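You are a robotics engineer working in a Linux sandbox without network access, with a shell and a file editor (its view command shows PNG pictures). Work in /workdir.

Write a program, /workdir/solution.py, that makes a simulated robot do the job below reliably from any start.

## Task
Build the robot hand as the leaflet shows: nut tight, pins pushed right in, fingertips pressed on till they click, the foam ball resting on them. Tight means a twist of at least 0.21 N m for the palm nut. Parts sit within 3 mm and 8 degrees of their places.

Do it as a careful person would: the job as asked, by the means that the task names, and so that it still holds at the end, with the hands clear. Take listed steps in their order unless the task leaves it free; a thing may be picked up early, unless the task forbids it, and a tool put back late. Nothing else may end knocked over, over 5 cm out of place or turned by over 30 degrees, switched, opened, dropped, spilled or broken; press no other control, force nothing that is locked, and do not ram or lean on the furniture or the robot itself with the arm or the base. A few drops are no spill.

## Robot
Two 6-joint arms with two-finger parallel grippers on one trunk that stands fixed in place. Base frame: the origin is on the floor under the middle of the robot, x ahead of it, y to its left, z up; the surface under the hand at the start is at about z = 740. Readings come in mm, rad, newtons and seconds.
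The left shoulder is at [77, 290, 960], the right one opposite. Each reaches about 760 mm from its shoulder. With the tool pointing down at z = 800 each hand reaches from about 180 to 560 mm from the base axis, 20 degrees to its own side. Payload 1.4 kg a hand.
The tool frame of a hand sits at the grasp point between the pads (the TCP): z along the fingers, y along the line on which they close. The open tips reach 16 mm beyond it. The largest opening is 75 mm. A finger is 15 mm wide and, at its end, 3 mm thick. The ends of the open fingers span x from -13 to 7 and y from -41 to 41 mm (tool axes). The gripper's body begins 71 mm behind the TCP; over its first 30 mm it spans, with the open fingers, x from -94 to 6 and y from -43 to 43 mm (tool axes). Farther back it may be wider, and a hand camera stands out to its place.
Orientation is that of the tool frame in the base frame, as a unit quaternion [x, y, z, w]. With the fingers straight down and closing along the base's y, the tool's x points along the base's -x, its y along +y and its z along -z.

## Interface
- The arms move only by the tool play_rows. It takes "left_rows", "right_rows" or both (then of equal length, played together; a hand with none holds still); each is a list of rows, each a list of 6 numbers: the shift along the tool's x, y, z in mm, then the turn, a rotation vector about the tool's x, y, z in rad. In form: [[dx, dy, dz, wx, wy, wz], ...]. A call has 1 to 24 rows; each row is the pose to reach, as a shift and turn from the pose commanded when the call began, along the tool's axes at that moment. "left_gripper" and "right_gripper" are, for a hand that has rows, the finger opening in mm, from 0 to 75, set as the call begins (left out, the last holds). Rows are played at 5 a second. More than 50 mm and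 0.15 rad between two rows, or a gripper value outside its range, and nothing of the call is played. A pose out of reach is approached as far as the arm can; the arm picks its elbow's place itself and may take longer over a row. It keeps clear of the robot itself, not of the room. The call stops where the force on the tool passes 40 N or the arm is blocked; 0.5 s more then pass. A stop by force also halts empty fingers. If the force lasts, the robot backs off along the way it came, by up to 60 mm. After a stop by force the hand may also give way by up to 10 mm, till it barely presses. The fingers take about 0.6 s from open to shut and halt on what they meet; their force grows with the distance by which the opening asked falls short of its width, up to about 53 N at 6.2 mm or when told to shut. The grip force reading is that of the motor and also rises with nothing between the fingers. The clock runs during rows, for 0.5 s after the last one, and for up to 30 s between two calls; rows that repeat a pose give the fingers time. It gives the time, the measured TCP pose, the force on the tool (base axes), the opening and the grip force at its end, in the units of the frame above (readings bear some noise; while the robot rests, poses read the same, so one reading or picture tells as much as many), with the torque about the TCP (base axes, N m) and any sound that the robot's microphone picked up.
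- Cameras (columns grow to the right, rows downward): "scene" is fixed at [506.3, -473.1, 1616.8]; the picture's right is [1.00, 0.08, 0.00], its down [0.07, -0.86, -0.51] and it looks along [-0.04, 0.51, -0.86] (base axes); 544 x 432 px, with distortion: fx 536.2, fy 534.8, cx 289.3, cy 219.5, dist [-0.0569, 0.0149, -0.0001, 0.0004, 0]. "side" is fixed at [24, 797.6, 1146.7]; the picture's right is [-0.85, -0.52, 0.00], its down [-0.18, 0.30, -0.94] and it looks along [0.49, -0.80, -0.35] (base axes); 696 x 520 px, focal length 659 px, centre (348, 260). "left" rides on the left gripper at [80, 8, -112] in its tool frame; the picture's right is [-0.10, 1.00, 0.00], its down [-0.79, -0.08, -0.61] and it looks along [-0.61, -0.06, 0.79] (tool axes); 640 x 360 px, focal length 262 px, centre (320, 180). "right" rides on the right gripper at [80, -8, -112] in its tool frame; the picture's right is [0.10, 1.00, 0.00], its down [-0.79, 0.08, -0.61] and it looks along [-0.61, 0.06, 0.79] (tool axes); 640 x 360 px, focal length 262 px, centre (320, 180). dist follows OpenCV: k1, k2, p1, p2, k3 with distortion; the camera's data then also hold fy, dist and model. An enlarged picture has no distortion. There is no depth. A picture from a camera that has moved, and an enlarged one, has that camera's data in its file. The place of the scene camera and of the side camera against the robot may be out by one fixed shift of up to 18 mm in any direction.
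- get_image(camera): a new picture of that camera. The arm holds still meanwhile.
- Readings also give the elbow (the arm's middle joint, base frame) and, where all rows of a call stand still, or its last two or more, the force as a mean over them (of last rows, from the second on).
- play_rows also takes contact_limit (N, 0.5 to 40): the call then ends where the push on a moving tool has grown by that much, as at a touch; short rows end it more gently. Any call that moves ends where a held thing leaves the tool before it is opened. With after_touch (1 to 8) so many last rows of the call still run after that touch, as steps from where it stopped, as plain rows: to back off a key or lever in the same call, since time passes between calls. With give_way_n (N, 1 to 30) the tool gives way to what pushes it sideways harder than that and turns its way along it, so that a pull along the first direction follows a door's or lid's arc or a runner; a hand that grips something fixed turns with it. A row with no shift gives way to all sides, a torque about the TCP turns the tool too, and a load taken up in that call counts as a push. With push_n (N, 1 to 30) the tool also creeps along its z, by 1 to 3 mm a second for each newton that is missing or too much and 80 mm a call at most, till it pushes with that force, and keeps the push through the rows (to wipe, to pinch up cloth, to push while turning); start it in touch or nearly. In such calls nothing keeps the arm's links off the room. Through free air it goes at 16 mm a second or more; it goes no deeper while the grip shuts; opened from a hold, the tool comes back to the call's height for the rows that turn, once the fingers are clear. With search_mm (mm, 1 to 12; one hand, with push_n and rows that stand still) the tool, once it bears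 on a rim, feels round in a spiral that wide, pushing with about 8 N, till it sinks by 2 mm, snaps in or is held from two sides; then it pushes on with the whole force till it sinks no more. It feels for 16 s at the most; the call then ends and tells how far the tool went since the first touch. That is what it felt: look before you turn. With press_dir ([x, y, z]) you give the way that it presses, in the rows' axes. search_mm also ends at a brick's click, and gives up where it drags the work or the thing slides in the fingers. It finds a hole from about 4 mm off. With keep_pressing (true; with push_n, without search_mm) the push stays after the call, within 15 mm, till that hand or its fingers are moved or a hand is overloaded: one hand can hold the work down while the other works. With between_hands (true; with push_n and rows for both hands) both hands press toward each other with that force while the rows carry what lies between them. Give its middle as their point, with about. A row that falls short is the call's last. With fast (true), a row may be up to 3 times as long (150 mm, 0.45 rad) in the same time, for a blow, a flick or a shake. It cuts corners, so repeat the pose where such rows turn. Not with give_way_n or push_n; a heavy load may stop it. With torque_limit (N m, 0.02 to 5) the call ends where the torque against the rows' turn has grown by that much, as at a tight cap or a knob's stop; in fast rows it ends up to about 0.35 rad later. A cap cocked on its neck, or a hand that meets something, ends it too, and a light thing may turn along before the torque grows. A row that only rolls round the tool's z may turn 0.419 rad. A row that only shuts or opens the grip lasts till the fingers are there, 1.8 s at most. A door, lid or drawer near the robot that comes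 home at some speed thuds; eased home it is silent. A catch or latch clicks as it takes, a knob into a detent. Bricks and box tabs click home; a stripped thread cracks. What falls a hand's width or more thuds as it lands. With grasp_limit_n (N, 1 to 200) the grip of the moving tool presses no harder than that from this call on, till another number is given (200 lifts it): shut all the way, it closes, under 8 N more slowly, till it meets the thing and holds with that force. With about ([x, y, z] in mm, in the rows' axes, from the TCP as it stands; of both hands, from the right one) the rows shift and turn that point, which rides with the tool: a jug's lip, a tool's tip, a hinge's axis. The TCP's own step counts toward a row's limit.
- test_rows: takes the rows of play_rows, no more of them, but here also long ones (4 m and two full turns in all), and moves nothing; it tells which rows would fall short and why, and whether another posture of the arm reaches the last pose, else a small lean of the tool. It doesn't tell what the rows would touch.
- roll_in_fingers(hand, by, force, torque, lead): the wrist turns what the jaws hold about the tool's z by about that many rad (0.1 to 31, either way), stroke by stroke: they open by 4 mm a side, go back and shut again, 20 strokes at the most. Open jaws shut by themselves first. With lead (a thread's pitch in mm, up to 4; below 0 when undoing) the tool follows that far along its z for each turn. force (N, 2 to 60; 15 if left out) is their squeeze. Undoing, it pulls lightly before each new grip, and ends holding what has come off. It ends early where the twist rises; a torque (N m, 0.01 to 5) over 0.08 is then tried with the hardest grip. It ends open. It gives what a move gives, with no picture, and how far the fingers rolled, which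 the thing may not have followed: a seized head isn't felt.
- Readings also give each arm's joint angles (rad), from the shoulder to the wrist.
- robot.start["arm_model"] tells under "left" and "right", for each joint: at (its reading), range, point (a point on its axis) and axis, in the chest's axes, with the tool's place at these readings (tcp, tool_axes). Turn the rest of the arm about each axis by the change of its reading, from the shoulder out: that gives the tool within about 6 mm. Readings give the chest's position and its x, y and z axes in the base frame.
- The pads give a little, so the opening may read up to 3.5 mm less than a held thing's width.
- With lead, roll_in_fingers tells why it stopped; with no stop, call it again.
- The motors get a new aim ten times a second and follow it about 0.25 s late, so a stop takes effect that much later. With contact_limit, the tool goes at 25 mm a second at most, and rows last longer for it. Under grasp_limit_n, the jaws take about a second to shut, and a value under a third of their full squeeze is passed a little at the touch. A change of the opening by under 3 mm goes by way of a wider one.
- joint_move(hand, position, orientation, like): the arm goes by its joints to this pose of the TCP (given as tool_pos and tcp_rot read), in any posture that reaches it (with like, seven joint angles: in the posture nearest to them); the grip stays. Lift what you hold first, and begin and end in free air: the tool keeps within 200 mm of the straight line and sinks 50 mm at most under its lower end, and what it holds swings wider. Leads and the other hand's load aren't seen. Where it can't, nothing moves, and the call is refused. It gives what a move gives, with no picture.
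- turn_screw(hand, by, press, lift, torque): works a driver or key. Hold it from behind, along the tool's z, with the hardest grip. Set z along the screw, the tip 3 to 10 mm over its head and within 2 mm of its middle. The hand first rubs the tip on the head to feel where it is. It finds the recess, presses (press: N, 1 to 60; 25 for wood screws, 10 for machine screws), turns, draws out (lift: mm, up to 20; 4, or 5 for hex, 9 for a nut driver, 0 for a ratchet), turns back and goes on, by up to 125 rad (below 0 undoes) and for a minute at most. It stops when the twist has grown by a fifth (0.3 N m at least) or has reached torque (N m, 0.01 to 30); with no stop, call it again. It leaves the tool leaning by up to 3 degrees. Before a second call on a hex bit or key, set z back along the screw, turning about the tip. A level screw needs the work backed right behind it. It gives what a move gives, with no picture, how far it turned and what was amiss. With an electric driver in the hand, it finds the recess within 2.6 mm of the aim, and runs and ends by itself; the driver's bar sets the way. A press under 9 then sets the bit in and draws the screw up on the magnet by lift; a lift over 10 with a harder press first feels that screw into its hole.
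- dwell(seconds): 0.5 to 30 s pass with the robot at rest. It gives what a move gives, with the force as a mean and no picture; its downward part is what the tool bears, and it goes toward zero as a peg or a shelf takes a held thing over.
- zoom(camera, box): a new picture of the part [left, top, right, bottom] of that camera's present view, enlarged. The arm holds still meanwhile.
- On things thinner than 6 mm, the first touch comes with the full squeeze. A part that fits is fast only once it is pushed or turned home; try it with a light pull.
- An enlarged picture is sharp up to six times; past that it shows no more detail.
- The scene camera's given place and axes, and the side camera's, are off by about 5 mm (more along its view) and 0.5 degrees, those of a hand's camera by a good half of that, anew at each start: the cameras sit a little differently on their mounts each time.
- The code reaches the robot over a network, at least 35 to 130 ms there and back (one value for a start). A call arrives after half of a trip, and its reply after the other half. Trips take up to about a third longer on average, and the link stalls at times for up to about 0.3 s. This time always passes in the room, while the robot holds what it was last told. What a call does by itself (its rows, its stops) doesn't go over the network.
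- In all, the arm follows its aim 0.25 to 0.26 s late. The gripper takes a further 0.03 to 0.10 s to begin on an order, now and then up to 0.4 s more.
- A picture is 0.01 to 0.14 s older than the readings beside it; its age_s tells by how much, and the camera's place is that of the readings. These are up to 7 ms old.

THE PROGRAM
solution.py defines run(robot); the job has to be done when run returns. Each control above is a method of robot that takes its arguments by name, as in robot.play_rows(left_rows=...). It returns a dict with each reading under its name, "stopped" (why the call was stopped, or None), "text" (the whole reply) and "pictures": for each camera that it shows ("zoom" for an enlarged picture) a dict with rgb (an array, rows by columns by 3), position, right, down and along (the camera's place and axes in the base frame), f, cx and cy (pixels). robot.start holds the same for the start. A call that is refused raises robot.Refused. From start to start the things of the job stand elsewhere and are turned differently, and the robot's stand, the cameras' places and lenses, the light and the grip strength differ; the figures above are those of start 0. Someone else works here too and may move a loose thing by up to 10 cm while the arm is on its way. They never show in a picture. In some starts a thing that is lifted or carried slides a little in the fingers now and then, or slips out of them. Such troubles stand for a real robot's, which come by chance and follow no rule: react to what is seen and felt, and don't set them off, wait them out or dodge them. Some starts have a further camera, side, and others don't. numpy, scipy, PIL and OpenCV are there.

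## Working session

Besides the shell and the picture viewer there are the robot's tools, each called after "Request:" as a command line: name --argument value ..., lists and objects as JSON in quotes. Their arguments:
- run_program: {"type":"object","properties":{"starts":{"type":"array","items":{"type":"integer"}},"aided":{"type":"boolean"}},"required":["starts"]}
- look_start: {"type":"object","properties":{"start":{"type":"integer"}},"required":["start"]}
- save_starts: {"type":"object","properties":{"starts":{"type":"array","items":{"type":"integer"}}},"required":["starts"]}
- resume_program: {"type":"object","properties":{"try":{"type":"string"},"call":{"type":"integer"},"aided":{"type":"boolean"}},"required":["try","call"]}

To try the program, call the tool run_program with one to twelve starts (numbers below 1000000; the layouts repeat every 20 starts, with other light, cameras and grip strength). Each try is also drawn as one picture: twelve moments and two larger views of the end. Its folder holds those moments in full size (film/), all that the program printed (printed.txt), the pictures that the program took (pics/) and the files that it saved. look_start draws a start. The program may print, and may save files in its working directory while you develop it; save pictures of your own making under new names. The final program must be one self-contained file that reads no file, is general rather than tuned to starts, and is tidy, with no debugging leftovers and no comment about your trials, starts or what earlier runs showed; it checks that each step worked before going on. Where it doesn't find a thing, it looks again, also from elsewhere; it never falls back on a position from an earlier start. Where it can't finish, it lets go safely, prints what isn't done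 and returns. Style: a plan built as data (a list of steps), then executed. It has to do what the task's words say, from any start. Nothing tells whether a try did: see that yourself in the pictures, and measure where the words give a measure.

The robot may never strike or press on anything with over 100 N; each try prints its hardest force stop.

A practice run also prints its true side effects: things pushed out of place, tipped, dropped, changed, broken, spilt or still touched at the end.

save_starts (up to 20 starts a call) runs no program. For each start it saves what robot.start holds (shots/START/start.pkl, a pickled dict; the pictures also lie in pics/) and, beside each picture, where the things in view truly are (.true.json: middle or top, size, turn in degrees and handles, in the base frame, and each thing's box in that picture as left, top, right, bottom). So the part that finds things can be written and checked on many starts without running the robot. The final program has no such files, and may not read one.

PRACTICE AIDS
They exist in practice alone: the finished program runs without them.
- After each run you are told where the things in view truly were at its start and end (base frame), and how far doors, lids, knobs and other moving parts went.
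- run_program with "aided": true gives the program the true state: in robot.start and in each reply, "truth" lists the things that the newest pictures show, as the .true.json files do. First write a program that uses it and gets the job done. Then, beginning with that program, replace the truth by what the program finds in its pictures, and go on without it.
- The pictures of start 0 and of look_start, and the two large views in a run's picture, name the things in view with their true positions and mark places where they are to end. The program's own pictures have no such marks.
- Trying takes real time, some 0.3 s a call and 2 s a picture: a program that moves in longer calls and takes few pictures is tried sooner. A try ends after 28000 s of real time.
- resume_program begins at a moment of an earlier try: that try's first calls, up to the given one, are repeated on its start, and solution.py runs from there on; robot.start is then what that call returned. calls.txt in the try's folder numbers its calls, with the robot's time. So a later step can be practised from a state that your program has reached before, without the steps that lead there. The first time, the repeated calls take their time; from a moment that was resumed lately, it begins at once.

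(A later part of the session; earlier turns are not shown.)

```bash
cd /workdir && cat src/j_*.py; cat tools/dev.py tools/devlib.py tools/log.sh; cat solution.py
```

```text
# ---------------------------------------------------------------- where to build

ROUND = [turn(EZ * k * THIRD) for k in range(3)]
CUP, DECK, PALM, CRADLE = shift(23, 0, 30), shift(z=72), shift(z=8), shift(z=106.5)
SOCKET, EYELET = shift(53, 0, 7.2), shift(53, -15.4, 21) @ QUARTER @ FLAT


def site_costs(handler, places, yaws):
    """How awkward the job is with the wrist base at each place and yaw, and which parts are in the way there."""
    bench, arms = handler.bench, handler.arms
    decks = np.array([standing(*place, yaw) @ DECK for place in places for yaw in yaws])
    hand = np.vstack([PLATE.skin, *(carry(third @ SOCKET, FINGER.skin) for third in ROUND)])
    hull = gripper(40).skin(16)

    def seating(options, seat, out):
        homes, cramped = np.array([decks @ third @ seat for third in ROUND]), []
        for grasp in options:
            shape, tools = gripper(grasp.width + 9), (grasp.tool, shift(*out) @ grasp.tool)
            points = np.vstack([carry(T, hull) for T in tools])
            points = points[carry(homes[0, 0], points)[:, 2] < bench.board[2] + 5]
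            rear = (homes[:, :len(yaws), 0, :3] @ points.T).min(2, initial=0)
            cramped.append((homes[..., 0, 3] + np.tile(rear, len(places)) < bench.board[0] + 12)
                           | any(shape.distance(carry(inv(seat @ T), hand)).min() < 2 for T in tools))
        table = efforts(list(product(arms, options)), homes, homes[..., :3, :3] @ out)
        return np.where(cramped * len(arms), np.inf, table)

    def picking(part):
        radius, height = (72, 115) if part.kind in (MOTOR, PLATE, NUT) else (84, 200)
        source = handler.source(part)
        table = np.full((len(source.ways), len(places)), np.inf)
        for way, k in np.argwhere(source.efforts < 1):
            if k % 3 == 0 or part.kind.fold < 24:
                points = carry(source.poses[k] @ source.ways[way][1].tool, hull)
                clear = cdist(places, points[points[:, 2] < TABLE + height, :2]).min(1) > radius
                table[way, clear] = np.minimum(table[way, clear], max(source.efforts[way, k], source.cost(way)))
        table[:, cdist(places, carry(part.T, part.kind.skin)[:, :2]).min(1) < 76] = np.inf
        return table

    sockets = seating(FINGER.grasps, SOCKET, 54 * EZ)
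    fingers = np.array([(np.repeat(picking(f), len(yaws), 1)[:, None] + sockets).min(0) for f in bench.sort(FINGER)])
    hops = (sockets[:, :, None] + sockets[:, None]).min(0)
    fingers = np.minimum(fingers, (fingers[:, :, None] + hops).min(1) + DETOUR)
    costs = np.min([fingers[order, range(3)].sum(0) for order in permutations(range(3))], axis=0)
    costs += seating(PIN.grasps, EYELET, 58 * EZ).min(0).sum(0)
    costs += np.minimum(seating(CLAMPS, EYELET, FINGER.hover * EX).min(0), 3).sum(0) / 2
    strokes = efforts([(arm, NUT.grasps[0]) for arm in arms], decks[::len(yaws), None] @ PALM @ NUT.turns, (NUT.hover + 20) * EZ)
    sweep = np.isfinite(strokes).sum(2).max(0)
    blocked = {p: np.isinf(picking(p).min(0)) for p in bench.parts if p.kind not in (BASE, FINGER)}
    extra = np.where(sweep > 8, 0.15 * np.maximum(15 - sweep, 0), np.inf) + 0.2 * sum(blocked.values())
    return costs.reshape(len(places), -1) + extra[:, None], blocked


# ---------------------------------------------------------------- the job

@dataclass(eq=False)
class Step:
    """An action of the Builder. Most concern a named part of a kind, which has its seat on a named host."""
    text: str
    action: callable
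    name: str = None
    kind: Kind = None
    host: str = None
    seat: np.ndarray = None


class Builder(Handler):
    ATTEMPTS = 7

    def __init__(self, robot, plan):
        super().__init__(robot)
        self.todo, self.named = list(plan), {}

    def home(self, step):
        return self.named[step.host].T @ step.seat

    def wake(self, step):
        for arm in self.arms:
            arm.find_camera()
        view = self.overview()
        fit = find(view, BASE, BASE.rests, height=12)
        if fit.score > FOUND:
            self.scene = view.T = shift(z=TABLE - fit.T[2, 3]) @ view.T
        self.bench.discover(view, KINDS)
        self.bench.chart(view)

    def take_bearings(self, step):
        self.muster([BASE])
        base = self.named[BASE.name] = self.bench.base
        base.T = standing(*base.centre[:2], heading(base.T[:3, 0]))
        for arm in sorted(self.arms, key=lambda a: a not in self.out):
            self.calibrate(arm)

    def count_parts(self, step):
        self.muster(KINDS)

    def set_base(self, step):
        """Stands the wrist base where both arms can work all round it, and clears that place first."""
        self.muster(KINDS)
        bench, base = self.bench, self.bench.base
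        places = GRID[::7, ::7][bench.margin[::7, ::7] > 78]
        places = np.vstack([base.T[:2, 3], places[(places[:, 0] > 300) & (np.linalg.norm(places, axis=1) < 600)]])
        yaws = heading(base.T[:3, 0]) + np.arange(0, THIRD, 10 * DEG)
        costs, blocked = site_costs(self, places, yaws)
        costs += 0.001 * np.linalg.norm(places - places[0], axis=1)[:, None]
        costs[0, 0] -= 0.4
        place, yaw = np.unravel_index(costs.argmin(), costs.shape)
        site = standing(*places[place], yaws[yaw])
        for part in (p for p in blocked if blocked[p][place]):
            self.put_aside(part, balls(carry(site, Shape().round((82, 0), (82, 190)).skin(12)), 2))
        if place or yaw:
            self.put_down(self.fetch(base, lambda _: Site(self.ways(BASE.grasps), site @ BASE.turns, EZ * BASE.hover, bench.cloud(base))))

    def target(self, step, part):
        home, kind = self.home(step), step.kind
        return Site(self.ways(kind.grasps), home @ kind.turns, home[:3, 2] * (kind.depth + 30), self.bench.cloud(part))

    def cost(self, step, part):
        return transfer(self.source(part), self.target(step, part))[0]

    def others(self, step):
        return [s for s in self.todo if s is not step and s.kind is step.kind and s.action is step.action]

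    def choose(self, step):
        """The loose part for a step that leaves good ones for the like steps to come."""
        self.muster([step.kind])
        parts, steps = self.bench.sort(step.kind), [step, *self.others(step)]
        costs = np.minimum([[self.cost(s, part) for s in steps] for part in parts], 9)
        costs[:, 0] = [-99 if gap(part.T, self.home(step))[0] < 20 else 1.01 * cost for part, cost in zip(parts, costs[:, 0])]
        return parts[min(permutations(range(len(parts))), key=lambda order: costs[order, range(len(steps))].sum())[0]]

    def number_sockets(self, step):
        """Lets the socket that is easiest to reach come last, so that it can serve as a stop for the other fingers."""
        self.muster([FINGER])
        costs = [min(self.cost(s, part) for part in self.bench.sort(FINGER)) for s in self.todo if s.kind is FINGER]
        plate = self.named[PLATE.name]
        plate.T = plate.T @ ROUND[np.argmin(costs) - 2]

    def mount_finger(self, step):
        """Mounts a finger; if no one grasp serves, it is first stood in a free socket and gripped anew."""
        if step.name not in self.named and self.others(step):
            part = self.choose(step)
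            detours = {stop: self.cost(stop, part) + transfer(self.target(stop, part), self.target(step, part))[0]
                       for stop in self.others(step)}
            stop = min(detours, key=detours.get)
            if detours[stop] + DETOUR < self.cost(step, part):
                self.mount(stop, part)
                self.named.pop(stop.name).built = False
        self.mount(step)

    def mount(self, step, part=None):
        """Puts a part in its seat, and looks whether it is there."""
        if step.name not in self.named:
            part = part or self.choose(step)
            hold = self.fetch(part, partial(self.target, step))
            arm, tool = hold.arm, self.insert(hold, self.named[step.host], step.seat)
            part.T, part.built, arm.held, self.named[step.name] = arm.T @ arm.grip.T, True, None, part
            arm.back_off()
        if step.kind is not TIP and self.offset(step) > step.kind.stages[-1][1] + 1:
            self.named.pop(step.name).built = False
            raise Setback(f"the {step.name} is not in its seat")

    def offset(self, step):
        part = self.named[step.name]
        return self.inspect((self.out or self.arms)[0], part, nearest_like(part.kind, self.home(step), part.T))

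    def tighten(self, step):
        nut = self.named[step.name]
        source = self.source(nut, NUT.grasps[:1])
        ways = [way for way in range(len(source.ways)) if source.best(way)]
        if not ways:
            raise Setback("no hand gets at the nut")
        hold = source.best(max(ways, key=lambda way: np.isfinite(source.efforts[way]).sum()))
        self.reach_for(nut, replace(hold, opening=36))
        self.screw(hold.arm, nut, max((inv(self.home(step)) @ nut.T)[2, 3], 0))
        hold.arm.retreat = shift(z=hold.hover) @ hold.arm.T
        hold.arm.back_off()
        if self.offset(step) > 1.5:
            raise Setback("the nut is not down on the plate")

    def clamp(self, step):
        """Squeezes a pin right in, with one jaw on its head and one behind its socket."""
        pin = self.named[step.name]
        hold = Site(self.ways(CLAMPS), self.home(step)[None], EZ * FINGER.hover, self.bench.cloud(pin)).choice()
        if hold:
            self.reach_for(pin, replace(hold, opening=75))
            hold.arm.set_jaws(0)
            beyond = hold.arm.width + 1 - hold.grasp.width
            hold.arm.back_off()
            if abs(beyond) < 0.7:
                pin.T = nearest_like(PIN, self.home(step), pin.T)
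                return
        if self.offset(step) > 1:
            raise Setback(f"the {step.name} is not right in")

    def withdraw(self, step):
        for arm in self.arms:
            self.park(arm)

    def recover(self, setback):
        """Gets the hands clear and empty, and looks for what has gone astray."""
        for arm in self.arms:
            if arm.held and arm.width < 4:
                setback, arm.held = Astray("dropped", arm.held), None
                setback.part.T = arm.T
            arm.back_off()
        if isinstance(setback, Astray) and setback.part.built:
            self.search(self.bench.rediscover, setback.part.centre)
        elif isinstance(setback, Astray):
            self.bench.parts.remove(setback.part)
            self.muster([setback.part.kind], setback.part.centre)
        elif self.way:
            self.shunned.append(self.way)
        for arm in self.arms:
            if arm.held:
                self.put_aside(arm.held)

    def work(self):
        """Does the steps in turn, each again after a setback; gives the last setback if one cannot be done."""
        setback, attempts = None, 0
        while self.todo and attempts < self.ATTEMPTS:
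            try:
                if setback:
                    self.recover(setback)
                self.todo[0].action(self, self.todo[0])
                self.todo, self.shunned, setback, attempts = self.todo[1:], [], None, 0
            except (Setback, self.robot.Refused) as error:
                print(f"{self.todo[0].text}: {error}")
                setback, attempts = error, attempts + 1
        return setback


def make_plan():
    def mounting(name, kind, host, seat, action=Builder.mount):
        return Step(f"put the {name} on the {host}", action, name, kind, host, seat)

    thirds = list(zip(("first", "second", "third"), ROUND))
    nut = mounting(NUT.name, NUT, PLATE.name, PALM)
    pins = [mounting(f"{nth} pin", PIN, PLATE.name, third @ EYELET) for nth, third in thirds]
    return [
        Step("look over the table", Builder.wake),
        Step("take the arms' bearings", Builder.take_bearings),
        Step("count the parts", Builder.count_parts),
        Step("stand the wrist base within reach", Builder.set_base),
        Step("take the arms' bearings there", Builder.take_bearings),
        *(mounting(f"{nth} motor", MOTOR, BASE.name, third @ CUP) for nth, third in thirds),
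        mounting(PLATE.name, PLATE, BASE.name, DECK),
        nut,
        replace(nut, text="tighten the palm nut", action=Builder.tighten),
        Step("number the sockets", Builder.number_sockets),
        *(mounting(f"{nth} finger", FINGER, PLATE.name, third @ SOCKET, Builder.mount_finger) for nth, third in thirds),
        *(s for pin in pins for s in (pin, replace(pin, text=f"push the {pin.name} right in", action=Builder.clamp))),
        *(mounting(f"{nth} fingertip", TIP, f"{nth} finger", PEG) for nth, _ in thirds),
        mounting(BALL.name, BALL, PLATE.name, CRADLE),
        Step("take the hands away", Builder.withdraw),
    ]


def run(robot):
    builder = Builder(robot, make_plan())
    setback = builder.work()
    if builder.todo:
        for action in (builder.recover, builder.withdraw):
            with suppress(Setback, robot.Refused):
                action(setback)
        print("Not done: " + "; ".join(step.text for step in builder.todo))
    else:
        print("The hand is built.")
"""development helpers: exec'd after devlib in the same namespace"""
import pickle,time,os
from PIL import Image
np.set_printoptions(suppress=True,linewidth=200,precision=1)
def truth_parts(truth):
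    out=[]
    for t in truth:
        c=t['centre']; n=t['name']; y=t['yaw']*DEG
        if 'base' in n: out.append(Part(BASE,standing(*c[:2],y+90*DEG)))
        elif 'plate' in n: out.append(Part(PLATE,standing(*c[:2],y+90*DEG)@shift(-11.3)))
        elif 'motor' in n: out.append(Part(MOTOR,standing(*c[:2])))
        elif 'nut' in n: out.append(Part(NUT,standing(*c[:2])))
        elif 'robot finger' in n: out.append(Part(FINGER,standing(*c[:2],y,795.4)@turn(-EY*2*DEG)@shift(9.2,0,-47.5)))
        elif 'pin' in n: out.append(Part(PIN,standing(*c[:2],y+90*DEG)@shift(-6)@PIN.rests[0]))
        elif 'fingertip' in n: out.append(Part(TIP,standing(*c[:2])))
        elif 'ball' in n: out.append(Part(BALL,standing(*c[:2])))
    return out
def rd(T):
    r=to_row(T); r[3:]/=DEG; return r
def overlay(view,shape,T,screens,up=1.5):
    im=cv2.resize(view.rgb,None,fx=up,fy=up,interpolation=cv2.INTER_CUBIC)
    tr=Trace(view,shape,T,screens,most=700)
    if len(tr.points):
        tr.seek(4); m,t=tr.misses(T,max(1,0.3*view.scale(T[:3,3])))
        for p,tt in zip(tr.pixels,t): cv2.circle(im,tuple(np.round(((p+.5)*up-.5)*16).astype(int).tolist()),12,(0,255,0) if tt>.3 else (255,0,255),-1,cv2.LINE_AA,4)
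    return im
FITS=[0]; LOGF=[None]
def dlog(*a):
    if LOGF[0] is None: LOGF[0]=open('dev.txt','w',buffering=1)
    print(*a,file=LOGF[0])
_measure=Bench.measure
KEEP=[True]
def measure(self,arm,view,parts,prior,*a,**k):
    f=_measure(self,arm,view,parts,prior,*a,**k); FITS[0]+=1
    part=parts[0]; shape=joined(parts); pts=carry(f.T,shape.points()); c=pts.mean(0)
    scr=self.screens(view,c,np.linalg.norm(pts-c,axis=1).max(),*parts)+[Shape().add(jaws(arm.width),arm.T)]
    if KEEP[0]:
        os.makedirs('fit',exist_ok=True); im=overlay(view,shape,f.T,scr); cv2.putText(im,f'{FITS[0]} {f.score:.2f}',(5,25),0,.8,(255,255,0),2); Image.fromarray(im).save(f'fit/{FITS[0]:03d}.jpg',quality=85)
        pickle.dump(dict(call=arm.robot.n,f=view.f,centre=view.centre,C=view.T,tool=arm.T,width=arm.width,held=arm.held,parts=parts,all=self.parts,prior=prior,fit=f,args=(a,k)),open(f'fit/{FITS[0]:03d}.pkl','wb'))
    d=carry(f.T,part.kind.middle)-carry(prior.T,part.kind.middle)
    dlog(f'  fit {FITS[0]} c{arm.robot.n} t={arm.reply["clock"]:.0f} {arm.side[0]} {part.kind.name}{"*" if part is arm.held else ""}{"+%d"%(len(parts)-1) if len(parts)>1 else ""} s={f.score:.2f} n={f.count} d={d} r={rd(f.T@inv(prior.T))[3:]} z={f.T[2,3]-TABLE:.1f} tilt={f.T[:2,2]/DEG}')
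    return f
Bench.measure=measure
import copyreg
KINDS_BY_NAME={k.name:k for k in (BASE,MOTOR,PLATE,NUT,FINGER,PIN,TIP,BALL)}
def _kind(n): return KINDS_BY_NAME[n]
copyreg.pickle(Kind,lambda k:(_kind,(k.name,)))
def _none(): return None
class Counting:
    def __init__(s,robot,n=0): s.r=robot; s.n=n; s.start=robot.start; s.Refused=robot.Refused; s.truth=None; s.pics=0; s.log=open('replies.txt','w',buffering=1); s.rec=open('replies.pkl','wb',buffering=0); pickle.dump(robot.start,s.rec)
    def __reduce__(s): return (_none,())
    def __getattr__(s,name):
        f=getattr(s.r,name)
        def call(**k):
            s.n+=1; r=f(**k); s.truth=r.get('truth',s.truth); s.pics+=bool(r.get('pictures'))
            extra={a:b for a,b in r.items() if not a.startswith(('left_','right_','chest')) and a not in('stopped','text','clock','pictures','truth','taken') and 'stop' not in a and 'joints allow' not in a and 'of its own' not in a}
            if extra or r.get('stopped'): dlog('   call',s.n,name,r.get('stopped'),extra)
            print(f'#{s.n} {name}',r['text'],file=s.log)
            pickle.dump((name,k,{**r,'pictures':{c:{**p,'rgb':cv2.imencode('.png',np.uint8(p['rgb']))[1]} for c,p in r.get('pictures',{}).items()}}),s.rec)
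            if r.get('clock',0)>LIMIT[0]: print('TIME LIMIT'); raise Enough
            return r
        return call
LIMIT=[2000]
def save(w,tag):
    pickle.dump((w,w.robot.n,w.robot.start),open(f'state_{w.robot.n}.pkl','wb')); dlog('=== saved',tag,w.robot.n)
def load(robot,path):
    w,n,start=pickle.load(open('/workdir/runs/'+path,'rb')); w.robot=Counting(robot,n); w.robot.start=start
    for a in w.arms: a.robot=w.robot
    plan=make_plan(); w.todo=plan[[s.text for s in plan].index(w.todo[0].text):]
    return w
def _logged(cls,name,text):
    f=getattr(cls,name)
    def g(self,*a,**k):
        r=f(self,*a,**k); dlog(' ',name,text(self,r,*a)); return r
    setattr(cls,name,g)
def _hold(h): return f'{h.arm.side[0]} lean {np.sqrt(h.grasp.cost)/DEG:.0f} open {h.opening:.0f} cost {h.cost:.2f}'
_logged(Handler,'pick',lambda s,r,p,h:f'{p.kind.name} {_hold(h)} w={h.arm.width} at {h.T[:2,3]}')
_logged(Handler,'put_down',lambda s,r,h:f'{_hold(h)} at {h.T[:2,3]} yaw {heading(h.T[:3,0])/DEG:.0f}')
_logged(Handler,'insert',lambda s,r,h,*a:f'{_hold(h)} off={(h.arm.T-r)[:3,3]} load={h.arm.load[:3]} F={h.arm.reply[h.arm.side+"_wrist_force"]}')
_logged(Handler,'press',lambda s,r,a,tool,out,aim,least:f'c{a.robot.n} aim {aim} {r} at {(a.T-tool)[:3,3]@out:.1f} side={np.cross(out,np.cross((a.T-tool)[:3,3],out))} push {np.linalg.norm(a.load):.1f} F={a.reply[a.side+"_wrist_force"]}')
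_logged(Scout,'inspect',lambda s,r,a,p,h:f'{p.kind.name} {r:.2f}')
_route=route
def route(arm,goal,shape,cloud,*a):
    p=_route(arm,goal,shape,cloud,*a); rm=[room(arm,shape,arm.true(q),cloud) for q in p]
    if min(rm)<min(8,rm[0]-2,rm[-1]-2): dlog('   tight route',np.round(rm).astype(int).tolist())
    return p
class Enough(Exception): pass
def dev_run(robot,state=None,until=None):
    import traceback
    w=load(robot,state) if state else Builder(Counting(robot),make_plan())
    t0=time.process_time()
    class Todo(list):
        def __reduce__(s): return (list,(list(s),))
        def __getitem__(s,i):
            r=list.__getitem__(s,i)
            if isinstance(i,slice):
                w.todo=Todo(r); save(w,f'after {list.__getitem__(s,0).text} t={max(a.reply["clock"] for a in w.arms):.0f} cpu={time.process_time()-t0:.0f}')
                if until and until in list.__getitem__(s,0).text: raise Enough
                return w.todo
            return r
    w.todo=Todo(w.todo); rec=Builder.recover
    def recover(self,sb): dlog('!!! setback',sb,' < '.join(f.name for f in traceback.extract_tb(sb.__traceback__)[::-1])); return rec(self,sb)
    Builder.recover=recover
    try: sb=w.work()
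    except Enough: return
    if w.todo:
        print('FAILED at',w.todo[0].text)
        for action in (w.recover,w.withdraw):
            with suppress(Setback,robot.Refused): action(sb)
    else: print('built')
import glob,os
os.environ.setdefault('OMP_NUM_THREADS','1')
for _f in sorted(glob.glob('/workdir/src/[a-y]_*.py'))+['/workdir/tools/dev.py']:
    exec(compile(open(_f).read(),_f,'exec'))
#!/bin/bash
# compact view of a run's log: of several fits to one picture only the best is shown
python - "$@" <<'PY'
import sys,re
out=[]
for l in open(f'/workdir/runs/{sys.argv[1]}/dev.txt'):
    m=re.match(r'  fit \d+ (c\d+) t=\d+ . (.*) s=([\d.]+)',l)
    if m and out and out[-1][0]==m.group(1,2):
        if float(m[3])>out[-1][1]: out[-1]=(m.group(1,2),float(m[3]),l)
    else: out.append((m and m.group(1,2),m and float(m[3]),l))
for o in out: print(re.sub(r'  +',' ',o[2].rstrip()).replace('[ ','[').replace(' ]',']')[:170])
PY
import sys; sys.path.insert(0,'/workdir/tools')
from devlib import *
def run(robot): dev_run(robot)
```

```bash
cd /workdir && cat tools/replay.py tools/rep.py tools/ed.py tools/mont.py; for k in 24 29 32 33 34 35 36 37 38 39; do echo "== $k"; grep -E "setback" runs/022_start$k/dev.txt | cut -c1-150; done
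```

```text
"""replays a run offline from its recorded replies: replay.py RUN [STATE]"""
import sys; sys.path.insert(0,'/workdir/tools')
import devlib
from devlib import *
def records(run):
    f=open(f'/workdir/runs/{run}/replies.pkl','rb'); out=[pickle.load(f)]
    first=int(open(f'/workdir/runs/{run}/replies.txt').readline().split()[0][1:]); rec={}
    while True:
        try: rec[first+len(rec)]=pickle.load(f)
        except EOFError: return out[0],rec
def decode(r): return {**r,'pictures':{c:{**p,'rgb':cv2.imdecode(p['rgb'],1)} for c,p in r['pictures'].items()}}
class Replay:
    class Refused(Exception): pass
    def __init__(s,run,n=0): s.start,s.rec=records(run); s.n=n
    def __getattr__(s,name):
        def call(**k):
            s.n+=1
            if s.n not in s.rec or s.rec[s.n][0]!=name: print('diverged at',s.n,name); raise Enough
            return decode(s.rec[s.n][2])
        return call
def fit_record(run,i,rec=None):
    d=pickle.load(open(f'/workdir/runs/{run}/fit/{i:03d}.pkl','rb')); rec=rec or records(run)[1]
    d['view']=View(next(iter(decode(rec[d['call']][2])['pictures'].values())),d['C']); return d
if __name__=='__main__':
    os.makedirs('/workdir/v/rp',exist_ok=True); os.chdir('/workdir/v/rp'); run=sys.argv[1]; n=int(sys.argv[2]) if sys.argv[2:] else 0
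    dev_run(Replay(run,n),f'{run}/state_{n}.pkl' if n else None)
import re,sys
run,side,a,b=sys.argv[1],sys.argv[2],int(sys.argv[3]),int(sys.argv[4])
for x in ('\n'+open(f'/workdir/runs/{run}/replies.txt').read()).split('\n#')[1:]:
    n=int(x.split()[0])
    if a<=n<=b:
        known=('left','right','chest','stops so','clock')
        print(n,x.split()[1],*[m for key in('clock',side+'_tool_pos',side+'_wrist_force',side+'_torque',side+'_grip_width') for m in re.findall(key+': (.*)',x)],*([l[:90] for l in x.split('\n')[1:] if l and not l.startswith(known)] if 'zoom' not in x[:12] else []))
def sub(path,old,new,count=1):
    path=path if '/' in path else [f for f in __import__('glob').glob('/workdir/src/*.py') if f.split('/')[-1].startswith(path)][0]
    s=open(path).read(); assert s.count(old)>=1,('missing',old[:70]); assert count!=1 or s.count(old)==1,('many',old[:70])
    open(path,'w').write(s.replace(old,new))
import sys
from PIL import Image
def mont(files,out,cols=2,scale=1.0):
    ims=[f if isinstance(f,Image.Image) else Image.open(f).convert('RGB') for f in files]
    if scale!=1: ims=[i.resize((int(i.width*scale),int(i.height*scale)),Image.LANCZOS) for i in ims]
    w=max(i.width for i in ims);h=max(i.height for i in ims)
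    rows=(len(ims)+cols-1)//cols
    M=Image.new('RGB',(w*cols,h*rows))
    for k,i in enumerate(ims): M.paste(i,((k%cols)*w,(k//cols)*h))
    M.save(out)
if __name__=='__main__':
    mont(sys.argv[4:],sys.argv[1],int(sys.argv[2]),float(sys.argv[3]))
== 24
!!! setback the fingertip does not go in insert < g < mount < work
== 29
!!! setback the motor does not go in insert < g < mount < work
!!! setback no grasp takes the motor to its place fetch < mount < work
!!! setback no grasp takes the motor to its place fetch < mount < work
!!! setback no grasp takes the motor to its place fetch < mount < work
!!! setback no grasp takes the motor to its place fetch < mount < work
!!! setback no grasp takes the motor to its place fetch < mount < work
!!! setback no grasp takes the motor to its place fetch < mount < work
!!! setback no grasp takes the motor to its place fetch < mount < work
== 32
!!! setback the finger does not go in insert < g < mount < mount_finger < work
!!! setback no way to put the finger aside put_aside < recover < recover < work
!!! setback no way to put the finger aside put_aside < recover < recover < work
!!! setback no way to put the finger aside put_aside < recover < recover < work
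!!! setback no way to put the finger aside put_aside < recover < recover < work
!!! setback no way to put the finger aside put_aside < recover < recover < work
!!! setback no way to put the finger aside put_aside < recover < recover < work
== 33
!!! setback the left arm stopped in row 3 (left hand): the held thing left the tool; the commanded pose is now the measured one play < sweep < fly < t
!!! setback the palm nut does not come up pick < g < fetch < mount < work
!!! setback the palm nut does not come up pick < g < fetch < mount < work
!!! setback the palm nut does not come up pick < g < fetch < mount < work
!!! setback the finger does not come up pick < g < fetch < mount < mount_finger < work
!!! setback the right arm stopped in row 10 (right hand): the held thing left the tool; the commanded pose is now the measured one play < sweep < fly 
!!! setback the left arm fell short play < sweep < fly < travel < put_down < g < fetch < mount < work
== 34
!!! setback the pin is not where it was sight < reach_for < pick < g < put_aside < set_base < work
!!! setback the left arm stopped in row 9 (left hand): the held thing left the tool; the commanded pose is now the measured one play < sweep < fly < t
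!!! setback the motor does not go in insert < g < mount < work
!!! setback the finger does not come up pick < g < fetch < mount < mount_finger < work
!!! setback the finger does not come up pick < g < fetch < mount < mount_finger < work
== 35
!!! setback the motor is not where it was sight < reach_for < pick < g < fetch < mount < work
!!! setback the left arm fell short play < follow < glide < push_home < insert < g < mount < work
!!! setback the finger does not sit right in the jaws check_grip < insert < g < mount < mount_finger < work
!!! setback the finger is not where it was sight < reach_for < pick < g < fetch < mount < mount_finger < work
!!! setback not to be found: finger muster < recover < recover < work
!!! setback not to be found: finger muster < choose < mount_finger < work
!!! setback not to be found: finger muster < choose < mount_finger < work
!!! setback not to be found: finger muster < choose < mount_finger < work
!!! setback the finger does not go in insert < g < mount < mount_finger < work
== 36
!!! setback the finger does not come up pick < g < fetch < mount < mount_finger < work
!!! setback the hand that is being built is not where it was locate < insert < g < mount < mount_finger < work
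!!! setback the finger is not where it was sight < reach_for < pick < g < fetch < mount < mount_finger < work
!!! setback not to be found: finger muster < recover < recover < work
!!! setback not to be found: finger muster < choose < mount < mount_finger < work
!!! setback not to be found: finger muster < choose < mount < mount_finger < work
!!! setback not to be found: finger muster < choose < mount < mount_finger < work
!!! setback not to be found: finger muster < choose < mount < mount_finger < work
== 37
!!! setback the motor does not go in insert < g < mount < work
!!! setback the motor does not come up pick < g < fetch < mount < work
!!! setback the motor does not come up pick < g < fetch < mount < work
!!! setback the palm nut is not where it was sight < reach_for < pick < g < fetch < mount < work
!!! setback the palm nut does not come up pick < g < fetch < mount < work
!!! setback the palm nut does not come up pick < g < fetch < mount < work
!!! setback the palm nut does not come up pick < g < fetch < mount < work
!!! setback the palm nut does not come up pick < g < fetch < mount < work
!!! setback the palm nut does not come up pick < g < fetch < mount < work
!!! setback the palm nut does not come up pick < g < fetch < mount < work
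== 38
== 39
!!! setback the motor is not where it was sight < reach_for < pick < g < fetch < mount < work
!!! setback the left arm stopped in row 14 (left hand): the held thing left the tool; the commanded pose is now the measured one play < sweep < fly < 
!!! setback not to be found: palm nut muster < recover < recover < work
!!! setback not to be found: palm nut muster < choose < mount < work
!!! setback not to be found: palm nut muster < choose < mount < work
!!! setback not to be found: palm nut muster < choose < mount < work
!!! setback not to be found: palm nut muster < choose < mount < work
!!! setback not to be found: palm nut muster < choose < mount < work
```

```bash
cd /workdir && tools/log.sh 022_start34 | grep -n "" | sed -n '/left the tool/,/does not go in/p' | cut -c1-175 | head -70
```

```text
47: call 141 play_rows stopped in row 9 (left hand): the held thing left the tool; the commanded pose is now the measured one {}
48:!!! setback the left arm stopped in row 9 (left hand): the held thing left the tool; the commanded pose is now the measured one play < sweep < fly < travel < insert < g <
49: fit 88 c148 t=261 l motor s=0.69 n=373 d=[0.8 -0. -1.] r=[0.5 -0.1 -2.7] z=-0.6 tilt=[-0. -0.4]
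50: fit 89 c151 t=264 l motor s=0.70 n=372 d=[-0.3 0.2 0.6] r=[-0.1 -0.1 -1.7] z=0.0 tilt=[-0.1 -0.4]
51: pick motor l lean 0 open 46 cost 0.00 w=24.8 at [421.2 357.3]
52: fit 90 c157 t=271 l motor* s=0.82 n=255 d=[-0. 0.5 0.4] r=[-0.2 -0.1 0.] z=73.0 tilt=[0.3 0.2]
53: fit 91 c158 t=271 l wrist base s=0.80 n=452 d=[0.1 0.2 0.8] r=[0. -0. 0.] z=0.8 tilt=[-0. -0.]
54: fit 92 c160 t=273 l motor* s=0.81 n=247 d=[-0. 0.3 0.4] r=[0.1 -0. 0.] z=61.7 tilt=[-0.3 0.1]
55: fit 93 c161 t=273 l wrist base s=0.80 n=406 d=[0.1 -0.4 -0.2] r=[0.1 0. 0.] z=0.6 tilt=[-0. -0.1]
56: press c166 aim 12 True at 6.1 side=[0.1 0.6 0.] push 2.0 F=[-2.2, 1.1, -1.1]
57: press c168 aim 0 True at -1.5 side=[1.1 -0.2 -0.] push 2.0 F=[1.2, -0.3, 4.5]
58: fit 94 c170 t=282 l motor* s=0.79 n=146 d=[0.2 0.6 0.2] r=[0.3 0.3 0.] z=29.2 tilt=[0.5 -0.6]
59: insert l lean 0 open 46 cost 0.00 off=[0.7 -0.9 -1.4] load=[0. 0. -4.] F=[0.6, 0.1, 5.4]
60: fit 95 c175 t=289 l wrist base s=0.69 n=454 d=[0. 0.3 -0.] r=[-0.1 0. 0.3] z=-0.0 tilt=[0. 0.1]
61: fit 96 c175 t=289 l motor s=0.78 n=213 d=[0.2 -0.5 -0.5] r=[0.4 -0.4 -0.] z=29.5 tilt=[-0.3 -0.3]
62: inspect motor -0.33
63:=== saved after put the first motor on the wrist base t=289 cpu=46 175
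64: fit 106 c177 t=294 l motor s=0.69 n=374 d=[-2.1 0.8 0.6] r=[0.7 0.3 -0.3] z=-0.3 tilt=[-0. -0.5]
65: fit 107 c179 t=295 l motor s=0.74 n=380 d=[0. -0.7 0.9] r=[-0.1 -0.3 1.4] z=0.6 tilt=[-0.3 -0.5]
66: pick motor l lean 11 open 46 cost 0.02 w=25.1 at [417.4 412.5]
67: fit 108 c186 t=304 l motor* s=0.75 n=278 d=[-0.6 0.5 0.7] r=[-0.3 -0.5 -0.] z=76.1 tilt=[-0.4 0.2]
68: fit 109 c187 t=304 l wrist base+1 s=0.70 n=313 d=[-0.6 -0.9 0.1] r=[-0.1 -0.1 -0.4] z=0.1 tilt=[-0.1 0.1]
69: fit 110 c190 t=306 l motor* s=0.78 n=278 d=[-0.1 0.2 0.] r=[0. 0.2 -0.] z=59.2 tilt=[0.2 -0.]
70: fit 111 c191 t=306 l wrist base+1 s=0.69 n=272 d=[0.4 0.1 0.2] r=[-0. -0. 0.] z=0.3 tilt=[-0.1 0.1]
71: press c200 aim 12 False at 16.6 side=[-3.6 1.6 -0.] push 4.0 F=[-1.5, 1.3, 9.9]
72: fit 112 c202 t=325 l motor* s=0.76 n=278 d=[-0.2 0.1 0.2] r=[-0.1 -0.1 0.] z=65.5 tilt=[0. 0.2]
73: fit 113 c203 t=325 l wrist base+1 s=0.69 n=299 d=[0.7 0.4 0.3] r=[-0.1 -0.2 0.2] z=0.3 tilt=[-0.2 0.1]
74: fit 114 c208 t=328 l motor* s=0.78 n=278 d=[-0.5 0.1 0.3] r=[0.1 0.1 -0.] z=59.1 tilt=[0.2 -0.3]
75: fit 115 c209 t=328 l wrist base+1 s=0.70 n=267 d=[0.1 0.3 0.2] r=[0. 0.1 0.1] z=0.5 tilt=[-0.1 0.1]
76: press c218 aim 12 False at 15.8 side=[-4.8 2.1 -0.] push 4.0 F=[-1.1, 0.5, 12.5]
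77: fit 116 c220 t=347 l motor* s=0.77 n=278 d=[-0. 0.3 0.3] r=[0.1 0.3 -0.] z=61.7 tilt=[0.8 -0.5]
78: fit 117 c221 t=347 l wrist base+1 s=0.69 n=283 d=[0.2 0.2 0.4] r=[-0.1 -0.2 0.] z=0.4 tilt=[-0.2 0.1]
79: fit 118 c226 t=351 l motor* s=0.75 n=279 d=[-0.3 0.4 0.1] r=[0. -0. 0.] z=59.9 tilt=[-0.1 0.4]
80: fit 119 c227 t=351 l wrist base+1 s=0.69 n=273 d=[0.3 0.9 -0.2] r=[0. 0.2 0.2] z=0.2 tilt=[-0. 0.1]
81: press c236 aim 12 False at 17.0 side=[-1.9 3. -0.] push 4.0 F=[0.3, -0.7, 8.9]
82:!!! setback the motor does not go in insert < g < mount < work
```

```bash
cd /workdir && tools/log.sh 022_start37 | grep -B32 -m1 "does not go in" | cut -c1-175
```

```text
=== saved after stand the wrist base within reach t=140 cpu=32 88
 fit 46 c90 t=142 r wrist base s=0.82 n=520 d=[-0.3 0. 0.3] r=[-0.2 0.1 -0.2] z=0.3 tilt=[0.1 0.2]
 fit 49 c92 t=145 r wrist base s=0.79 n=511 d=[-0.4 0.6 -0.3] r=[0.4 0.3 -0.3] z=0.4 tilt=[-0.1 -0.1]
 fit 52 c94 t=148 r wrist base s=0.74 n=497 d=[0.4 -0.5 0.1] r=[-0.1 0.1 -0.] z=0.1 tilt=[0.1 0.1]
 fit 55 c96 t=153 r wrist base s=0.74 n=512 d=[0.1 0.7 0.1] r=[-0. 0. 0.2] z=0.1 tilt=[0. 0.]
 fit 58 c98 t=157 r wrist base s=0.80 n=537 d=[0. 0.7 0.6] r=[0.3 0.2 -0.1] z=0.1 tilt=[0.1 0.3]
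 fit 61 c100 t=159 r wrist base s=0.80 n=540 d=[-0.8 0.2 0.1] r=[0.1 0.3 -0.] z=0.1 tilt=[0. 0.1]
 fit 64 c105 t=173 l wrist base s=0.78 n=518 d=[1. 0.2 0.5] r=[-0.1 0.1 -0.3] z=0.5 tilt=[0.1 0.1]
 fit 67 c107 t=177 l wrist base s=0.70 n=515 d=[0.5 -0.5 0.8] r=[0. -0. -0.1] z=0.8 tilt=[-0. -0.]
 fit 70 c109 t=182 l wrist base s=0.76 n=498 d=[-0.1 -0.8 0.7] r=[-0.6 0.1 0.1] z=-0.5 tilt=[0.2 0.1]
 fit 73 c111 t=185 l wrist base s=0.84 n=518 d=[0.2 1. 0.6] r=[0.3 -0.4 -0.1] z=0.0 tilt=[0. -0.1]
 fit 76 c113 t=189 l wrist base s=0.77 n=532 d=[0.4 0.4 0.2] r=[0.1 -0.1 -0.1] z=0.2 tilt=[-0.1 -0.1]
 fit 79 c115 t=191 l wrist base s=0.73 n=536 d=[0.8 0.2 -0.3] r=[-0.1 -0.1 -0.] z=-0.3 tilt=[-0.1 0.1]
=== saved after take the arms' bearings there t=191 cpu=37 115
 fit 82 c117 t=196 l motor s=0.70 n=377 d=[-1.8 -4.2 -1.1] r=[-0.5 0.1 -2.9] z=-1.5 tilt=[-0.3 -0.2]
 fit 83 c120 t=198 l motor s=0.76 n=376 d=[-0.1 -1.7 2.1] r=[0. -0.4 -7.5] z=0.6 tilt=[-0.7 -0.1]
 pick motor l lean 11 open 46 cost 0.02 w=25.0 at [552. 303.2]
 fit 84 c127 t=207 l motor* s=0.78 n=279 d=[0.6 0.4 -0.5] r=[0. -0. 0.] z=75.3 tilt=[0.3 -0.3]
 fit 85 c128 t=207 l wrist base s=0.70 n=365 d=[-0.6 -1.2 0.3] r=[-0.4 0.1 -0.1] z=0.3 tilt=[0.1 0.4]
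 fit 86 c131 t=210 l motor* s=0.79 n=278 d=[0.2 -0. -0.4] r=[0.3 -0.2 0.] z=60.3 tilt=[-0.3 0.1]
 fit 87 c132 t=210 l wrist base s=0.73 n=330 d=[-0.3 0.2 -0.] r=[-0.1 0.1 0.] z=0.2 tilt=[0.3 0.4]
 press c141 aim 12 False at 16.0 side=[-1.4 0.9 -0.] push 4.0 F=[-2.4, 3.1, 7.6]
 fit 88 c143 t=228 l motor* s=0.77 n=278 d=[0.3 -0.4 -0.3] r=[-0.1 -0.1 0.] z=64.9 tilt=[0.4 0.5]
 fit 89 c144 t=228 l wrist base s=0.72 n=359 d=[1.5 1.1 0.6] r=[-0.4 0.2 0.5] z=0.6 tilt=[0.2 0.4]
 fit 90 c149 t=231 l motor* s=0.78 n=278 d=[0.3 -0.1 0.1] r=[0.1 0.1 0.] z=57.9 tilt=[0.4 0.2]
 fit 91 c150 t=231 l wrist base s=0.72 n=319 d=[0.2 0.3 -0.1] r=[0. 0. -0.] z=0.5 tilt=[0.2 0.4]
 press c159 aim 12 False at 16.4 side=[-2.2 2.9 -0.] push 4.0 F=[-0.5, 0.9, 8.2]
 fit 92 c161 t=250 l motor* s=0.77 n=278 d=[0.4 -0.4 0.1] r=[0.1 -0. -0.] z=65.8 tilt=[0.5 -0.4]
 fit 93 c162 t=250 l wrist base s=0.70 n=345 d=[-0.1 -0.2 0.6] r=[-0.4 0.2 -0.] z=0.6 tilt=[0.2 0.4]
 fit 94 c164 t=251 l motor* s=0.79 n=278 d=[0.5 -0.2 -0.1] r=[0.2 -0.1 0.] z=60.2 tilt=[-0.1 -0.]
 fit 95 c165 t=251 l wrist base s=0.72 n=329 d=[0.2 0.4 -0.4] r=[-0. 0.1 -0.] z=0.2 tilt=[0.2 0.4]
 press c171 aim 12 False at 17.2 side=[-0.5 1.6 -0.] push 4.0 F=[0.3, -0.2, 8.5]
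!!! setback the motor does not go in insert < g < mount < work
```

```bash
cd /workdir && python tools/rep.py 022_start37 left 128 160; echo; python tools/rep.py 022_start34 left 188 218;  python tools/mont.py v/m.png 2 0.7 runs/022_start37/fit/086.jpg runs/022_start37/fit/087.jpg runs/022_start34/fit/110.jpg runs/022_start34/fit/111.jpg
```

```text
128 zoom
129 play_rows 208.7 [340.0, 23.7, 840.3] [1.2, -1.9, -1.8] [0.02, 0.01, -0.01] 25.0
130 play_rows 209.5 [338.9, 21.9, 837.1] [0.1, 0.0, -0.3] [0.0, 0.02, 0.0] 25.0
131 zoom
132 zoom
133 play_rows 210.8 [337.5, 22.5, 828.8] [-0.5, 0.2, -0.5] [-0.03, 0.05, -0.03] 25.0
134 play_rows 211.6 [337.6, 22.6, 828.7] [-1.1, 2.0, 0.3] [-0.03, -0.04, 0.01] 25.0
135 play_rows 212.3 [337.0, 23.1, 827.0] [-0.7, 0.0, 0.2] [-0.01, 0.02, 0.03] 25.0
136 play_rows 213.1 [336.8, 23.1, 824.9] [-2.0, 1.7, -0.7] [0.0, -0.03, -0.04] 25.0
137 play_rows 214.6 [337.2, 23.6, 823.5] [-1.4, 0.9, 5.3] [-0.09, -0.01, -0.11] 25.0
138 play_rows 215.6 [336.8, 23.2, 823.5] [-0.2, -0.2, 5.7] [-0.1, -0.07, -0.08] 25.0
139 play_rows 220.1 [336.7, 22.9, 822.9] [-1.5, 2.1, 5.7] [-0.11, -0.18, -0.21] 25.0
140 play_rows 221.1 [336.6, 23.0, 822.7] [-2.0, 2.8, 7.9] [-0.2, -0.24, -0.24] 25.0
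141 play_rows 225.6 [337.0, 23.2, 822.6] [-2.4, 3.1, 7.6] [-0.17, -0.17, -0.2] 25.0
142 play_rows 227.8 [339.4, 21.2, 841.8] [-0.2, 0.2, -2.0] [0.03, 0.02, -0.01] 25.0
143 zoom
144 zoom
145 play_rows 229.0 [341.1, 20.4, 836.6] [-1.6, 0.5, -1.2] [0.02, -0.01, 0.01] 25.0
146 play_rows 229.7 [340.0, 22.3, 834.4] [0.0, 0.6, -1.0] [-0.01, 0.0, 0.01] 25.0
147 play_rows 230.5 [340.0, 22.7, 834.8] [1.7, -1.8, -1.8] [-0.03, 0.0, -0.02] 25.0
148 play_rows 231.2 [339.6, 23.9, 834.4] [-0.4, -0.4, -0.8] [0.01, 0.01, -0.03] 25.0
149 zoom
150 zoom
151 play_rows 232.5 [340.7, 22.6, 831.3] [0.0, -1.1, 0.2] [0.0, 0.03, -0.02] 25.0
152 play_rows 233.3 [339.8, 22.4, 828.9] [0.6, 0.3, 0.2] [0.02, 0.01, -0.01] 25.0
153 play_rows 234.0 [340.2, 22.8, 828.9] [-0.5, 0.0, 0.4] [-0.01, 0.01, 0.03] 25.0
154 play_rows 234.8 [339.7, 22.8, 828.5] [-0.1, 0.8, 0.0] [-0.01, 0.02, -0.04] 25.0
155 play_rows 236.3 [337.8, 24.7, 824.0] [0.2, 0.1, 4.4] [0.0, 0.03, -0.05] 25.0
156 play_rows 237.3 [337.6, 24.6, 823.8] [-1.0, 0.7, 5.7] [0.04, 0.06, -0.06] 25.0
157 play_rows 241.8 [337.5, 25.1, 823.9] [-0.8, 0.8, 4.9] [0.04, 0.04, -0.02] 25.0
158 play_rows 242.8 [337.4, 25.0, 823.7] [0.6, -0.2, 9.0] [0.09, 0.1, -0.02] 25.0
159 play_rows 247.4 [337.8, 25.2, 823.3] [-0.5, 0.9, 8.2] [0.14, 0.07, 0.01] 25.0
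160 play_rows 249.5 [339.6, 24.4, 842.3] [0.5, -0.7, -1.5] [0.02, -0.01, -0.01] 25.0

188 play_rows 305.3 [343.7, 143.8, 836.8] [0.5, -0.1, -1.4] [0.01, 0.04, -0.03] 25.1
189 play_rows 306.1 [342.7, 142.7, 835.5] [-0.7, 0.7, -0.3] [0.0, 0.02, -0.03] 25.1
190 zoom
191 zoom
192 play_rows 307.5 [343.8, 142.0, 830.5] [-0.9, 0.8, 2.3] [-0.04, 0.02, 0.0] 25.1
193 play_rows 308.3 [343.6, 141.9, 830.3] [-0.9, 0.3, 2.6] [-0.05, -0.02, -0.02] 25.1
194 play_rows 309.1 [340.3, 143.6, 824.0] [-1.0, 0.5, 5.1] [0.01, 0.13, -0.03] 25.1
195 play_rows 309.8 [340.5, 143.8, 824.3] [-0.7, 0.4, -0.2] [0.01, -0.02, -0.04] 25.1
196 play_rows 311.4 [340.6, 144.0, 823.5] [-3.4, 1.1, 7.3] [-0.03, 0.06, -0.08] 25.1
197 play_rows 312.4 [340.0, 143.2, 823.1] [-0.1, 1.3, 9.3] [-0.02, 0.12, -0.1] 25.1
198 play_rows 317.0 [340.2, 143.7, 823.1] [-1.9, 0.8, 8.4] [0.06, 0.1, -0.03] 25.1
199 play_rows 317.9 [340.8, 144.8, 823.1] [-0.3, -0.6, 12.1] [0.04, 0.09, -0.01] 25.1
200 play_rows 322.5 [340.2, 143.7, 823.0] [-1.5, 1.3, 9.9] [0.04, 0.11, 0.0] 25.1
201 play_rows 324.7 [344.7, 141.4, 841.6] [1.6, -1.1, -0.7] [0.0, -0.01, -0.01] 25.1
202 zoom
203 zoom
204 play_rows 325.9 [346.1, 141.4, 834.5] [-1.6, 1.1, 0.6] [0.0, 0.04, -0.01] 25.1
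205 play_rows 326.7 [345.7, 141.5, 834.3] [0.9, 0.0, 0.0] [0.0, 0.03, 0.02] 25.1
206 play_rows 327.5 [343.4, 142.9, 834.5] [-0.1, 0.1, -2.4] [0.01, -0.04, -0.01] 25.1
207 play_rows 328.2 [343.5, 143.0, 835.0] [-0.8, 0.0, -0.6] [0.01, 0.0, 0.02] 25.1
208 zoom
209 zoom
210 play_rows 329.8 [345.9, 142.7, 832.7] [-0.9, 1.6, 4.3] [-0.07, -0.04, -0.01] 25.1
211 play_rows 330.5 [344.3, 141.7, 831.5] [-1.0, 1.3, 9.1] [-0.17, 0.05, -0.05] 25.1
212 play_rows 331.3 [344.2, 142.1, 831.0] [0.2, 0.8, 5.9] [-0.11, -0.04, -0.03] 25.1
213 play_rows 332.1 [344.8, 142.2, 830.8] [-2.9, 1.2, 7.5] [-0.17, -0.01, -0.02] 25.1
214 play_rows 333.7 [340.3, 144.1, 822.8] [-1.4, 1.9, 9.9] [-0.02, 0.04, -0.06] 25.1
215 play_rows 334.6 [340.3, 144.3, 822.6] [-1.9, 1.0, 12.1] [0.0, 0.11, -0.02] 25.1
216 play_rows 339.2 [340.2, 143.9, 822.6] [-2.6, 1.7, 11.0] [-0.03, 0.06, -0.04] 25.1
217 play_rows 340.2 [340.0, 143.8, 822.4] [-2.2, 1.6, 14.1] [-0.12, 0.05, -0.06] 25.1
218 play_rows 344.8 [340.1, 143.8, 822.4] [-1.1, 0.5, 12.5] [0.02, 0.17, -0.02] 25.1
```

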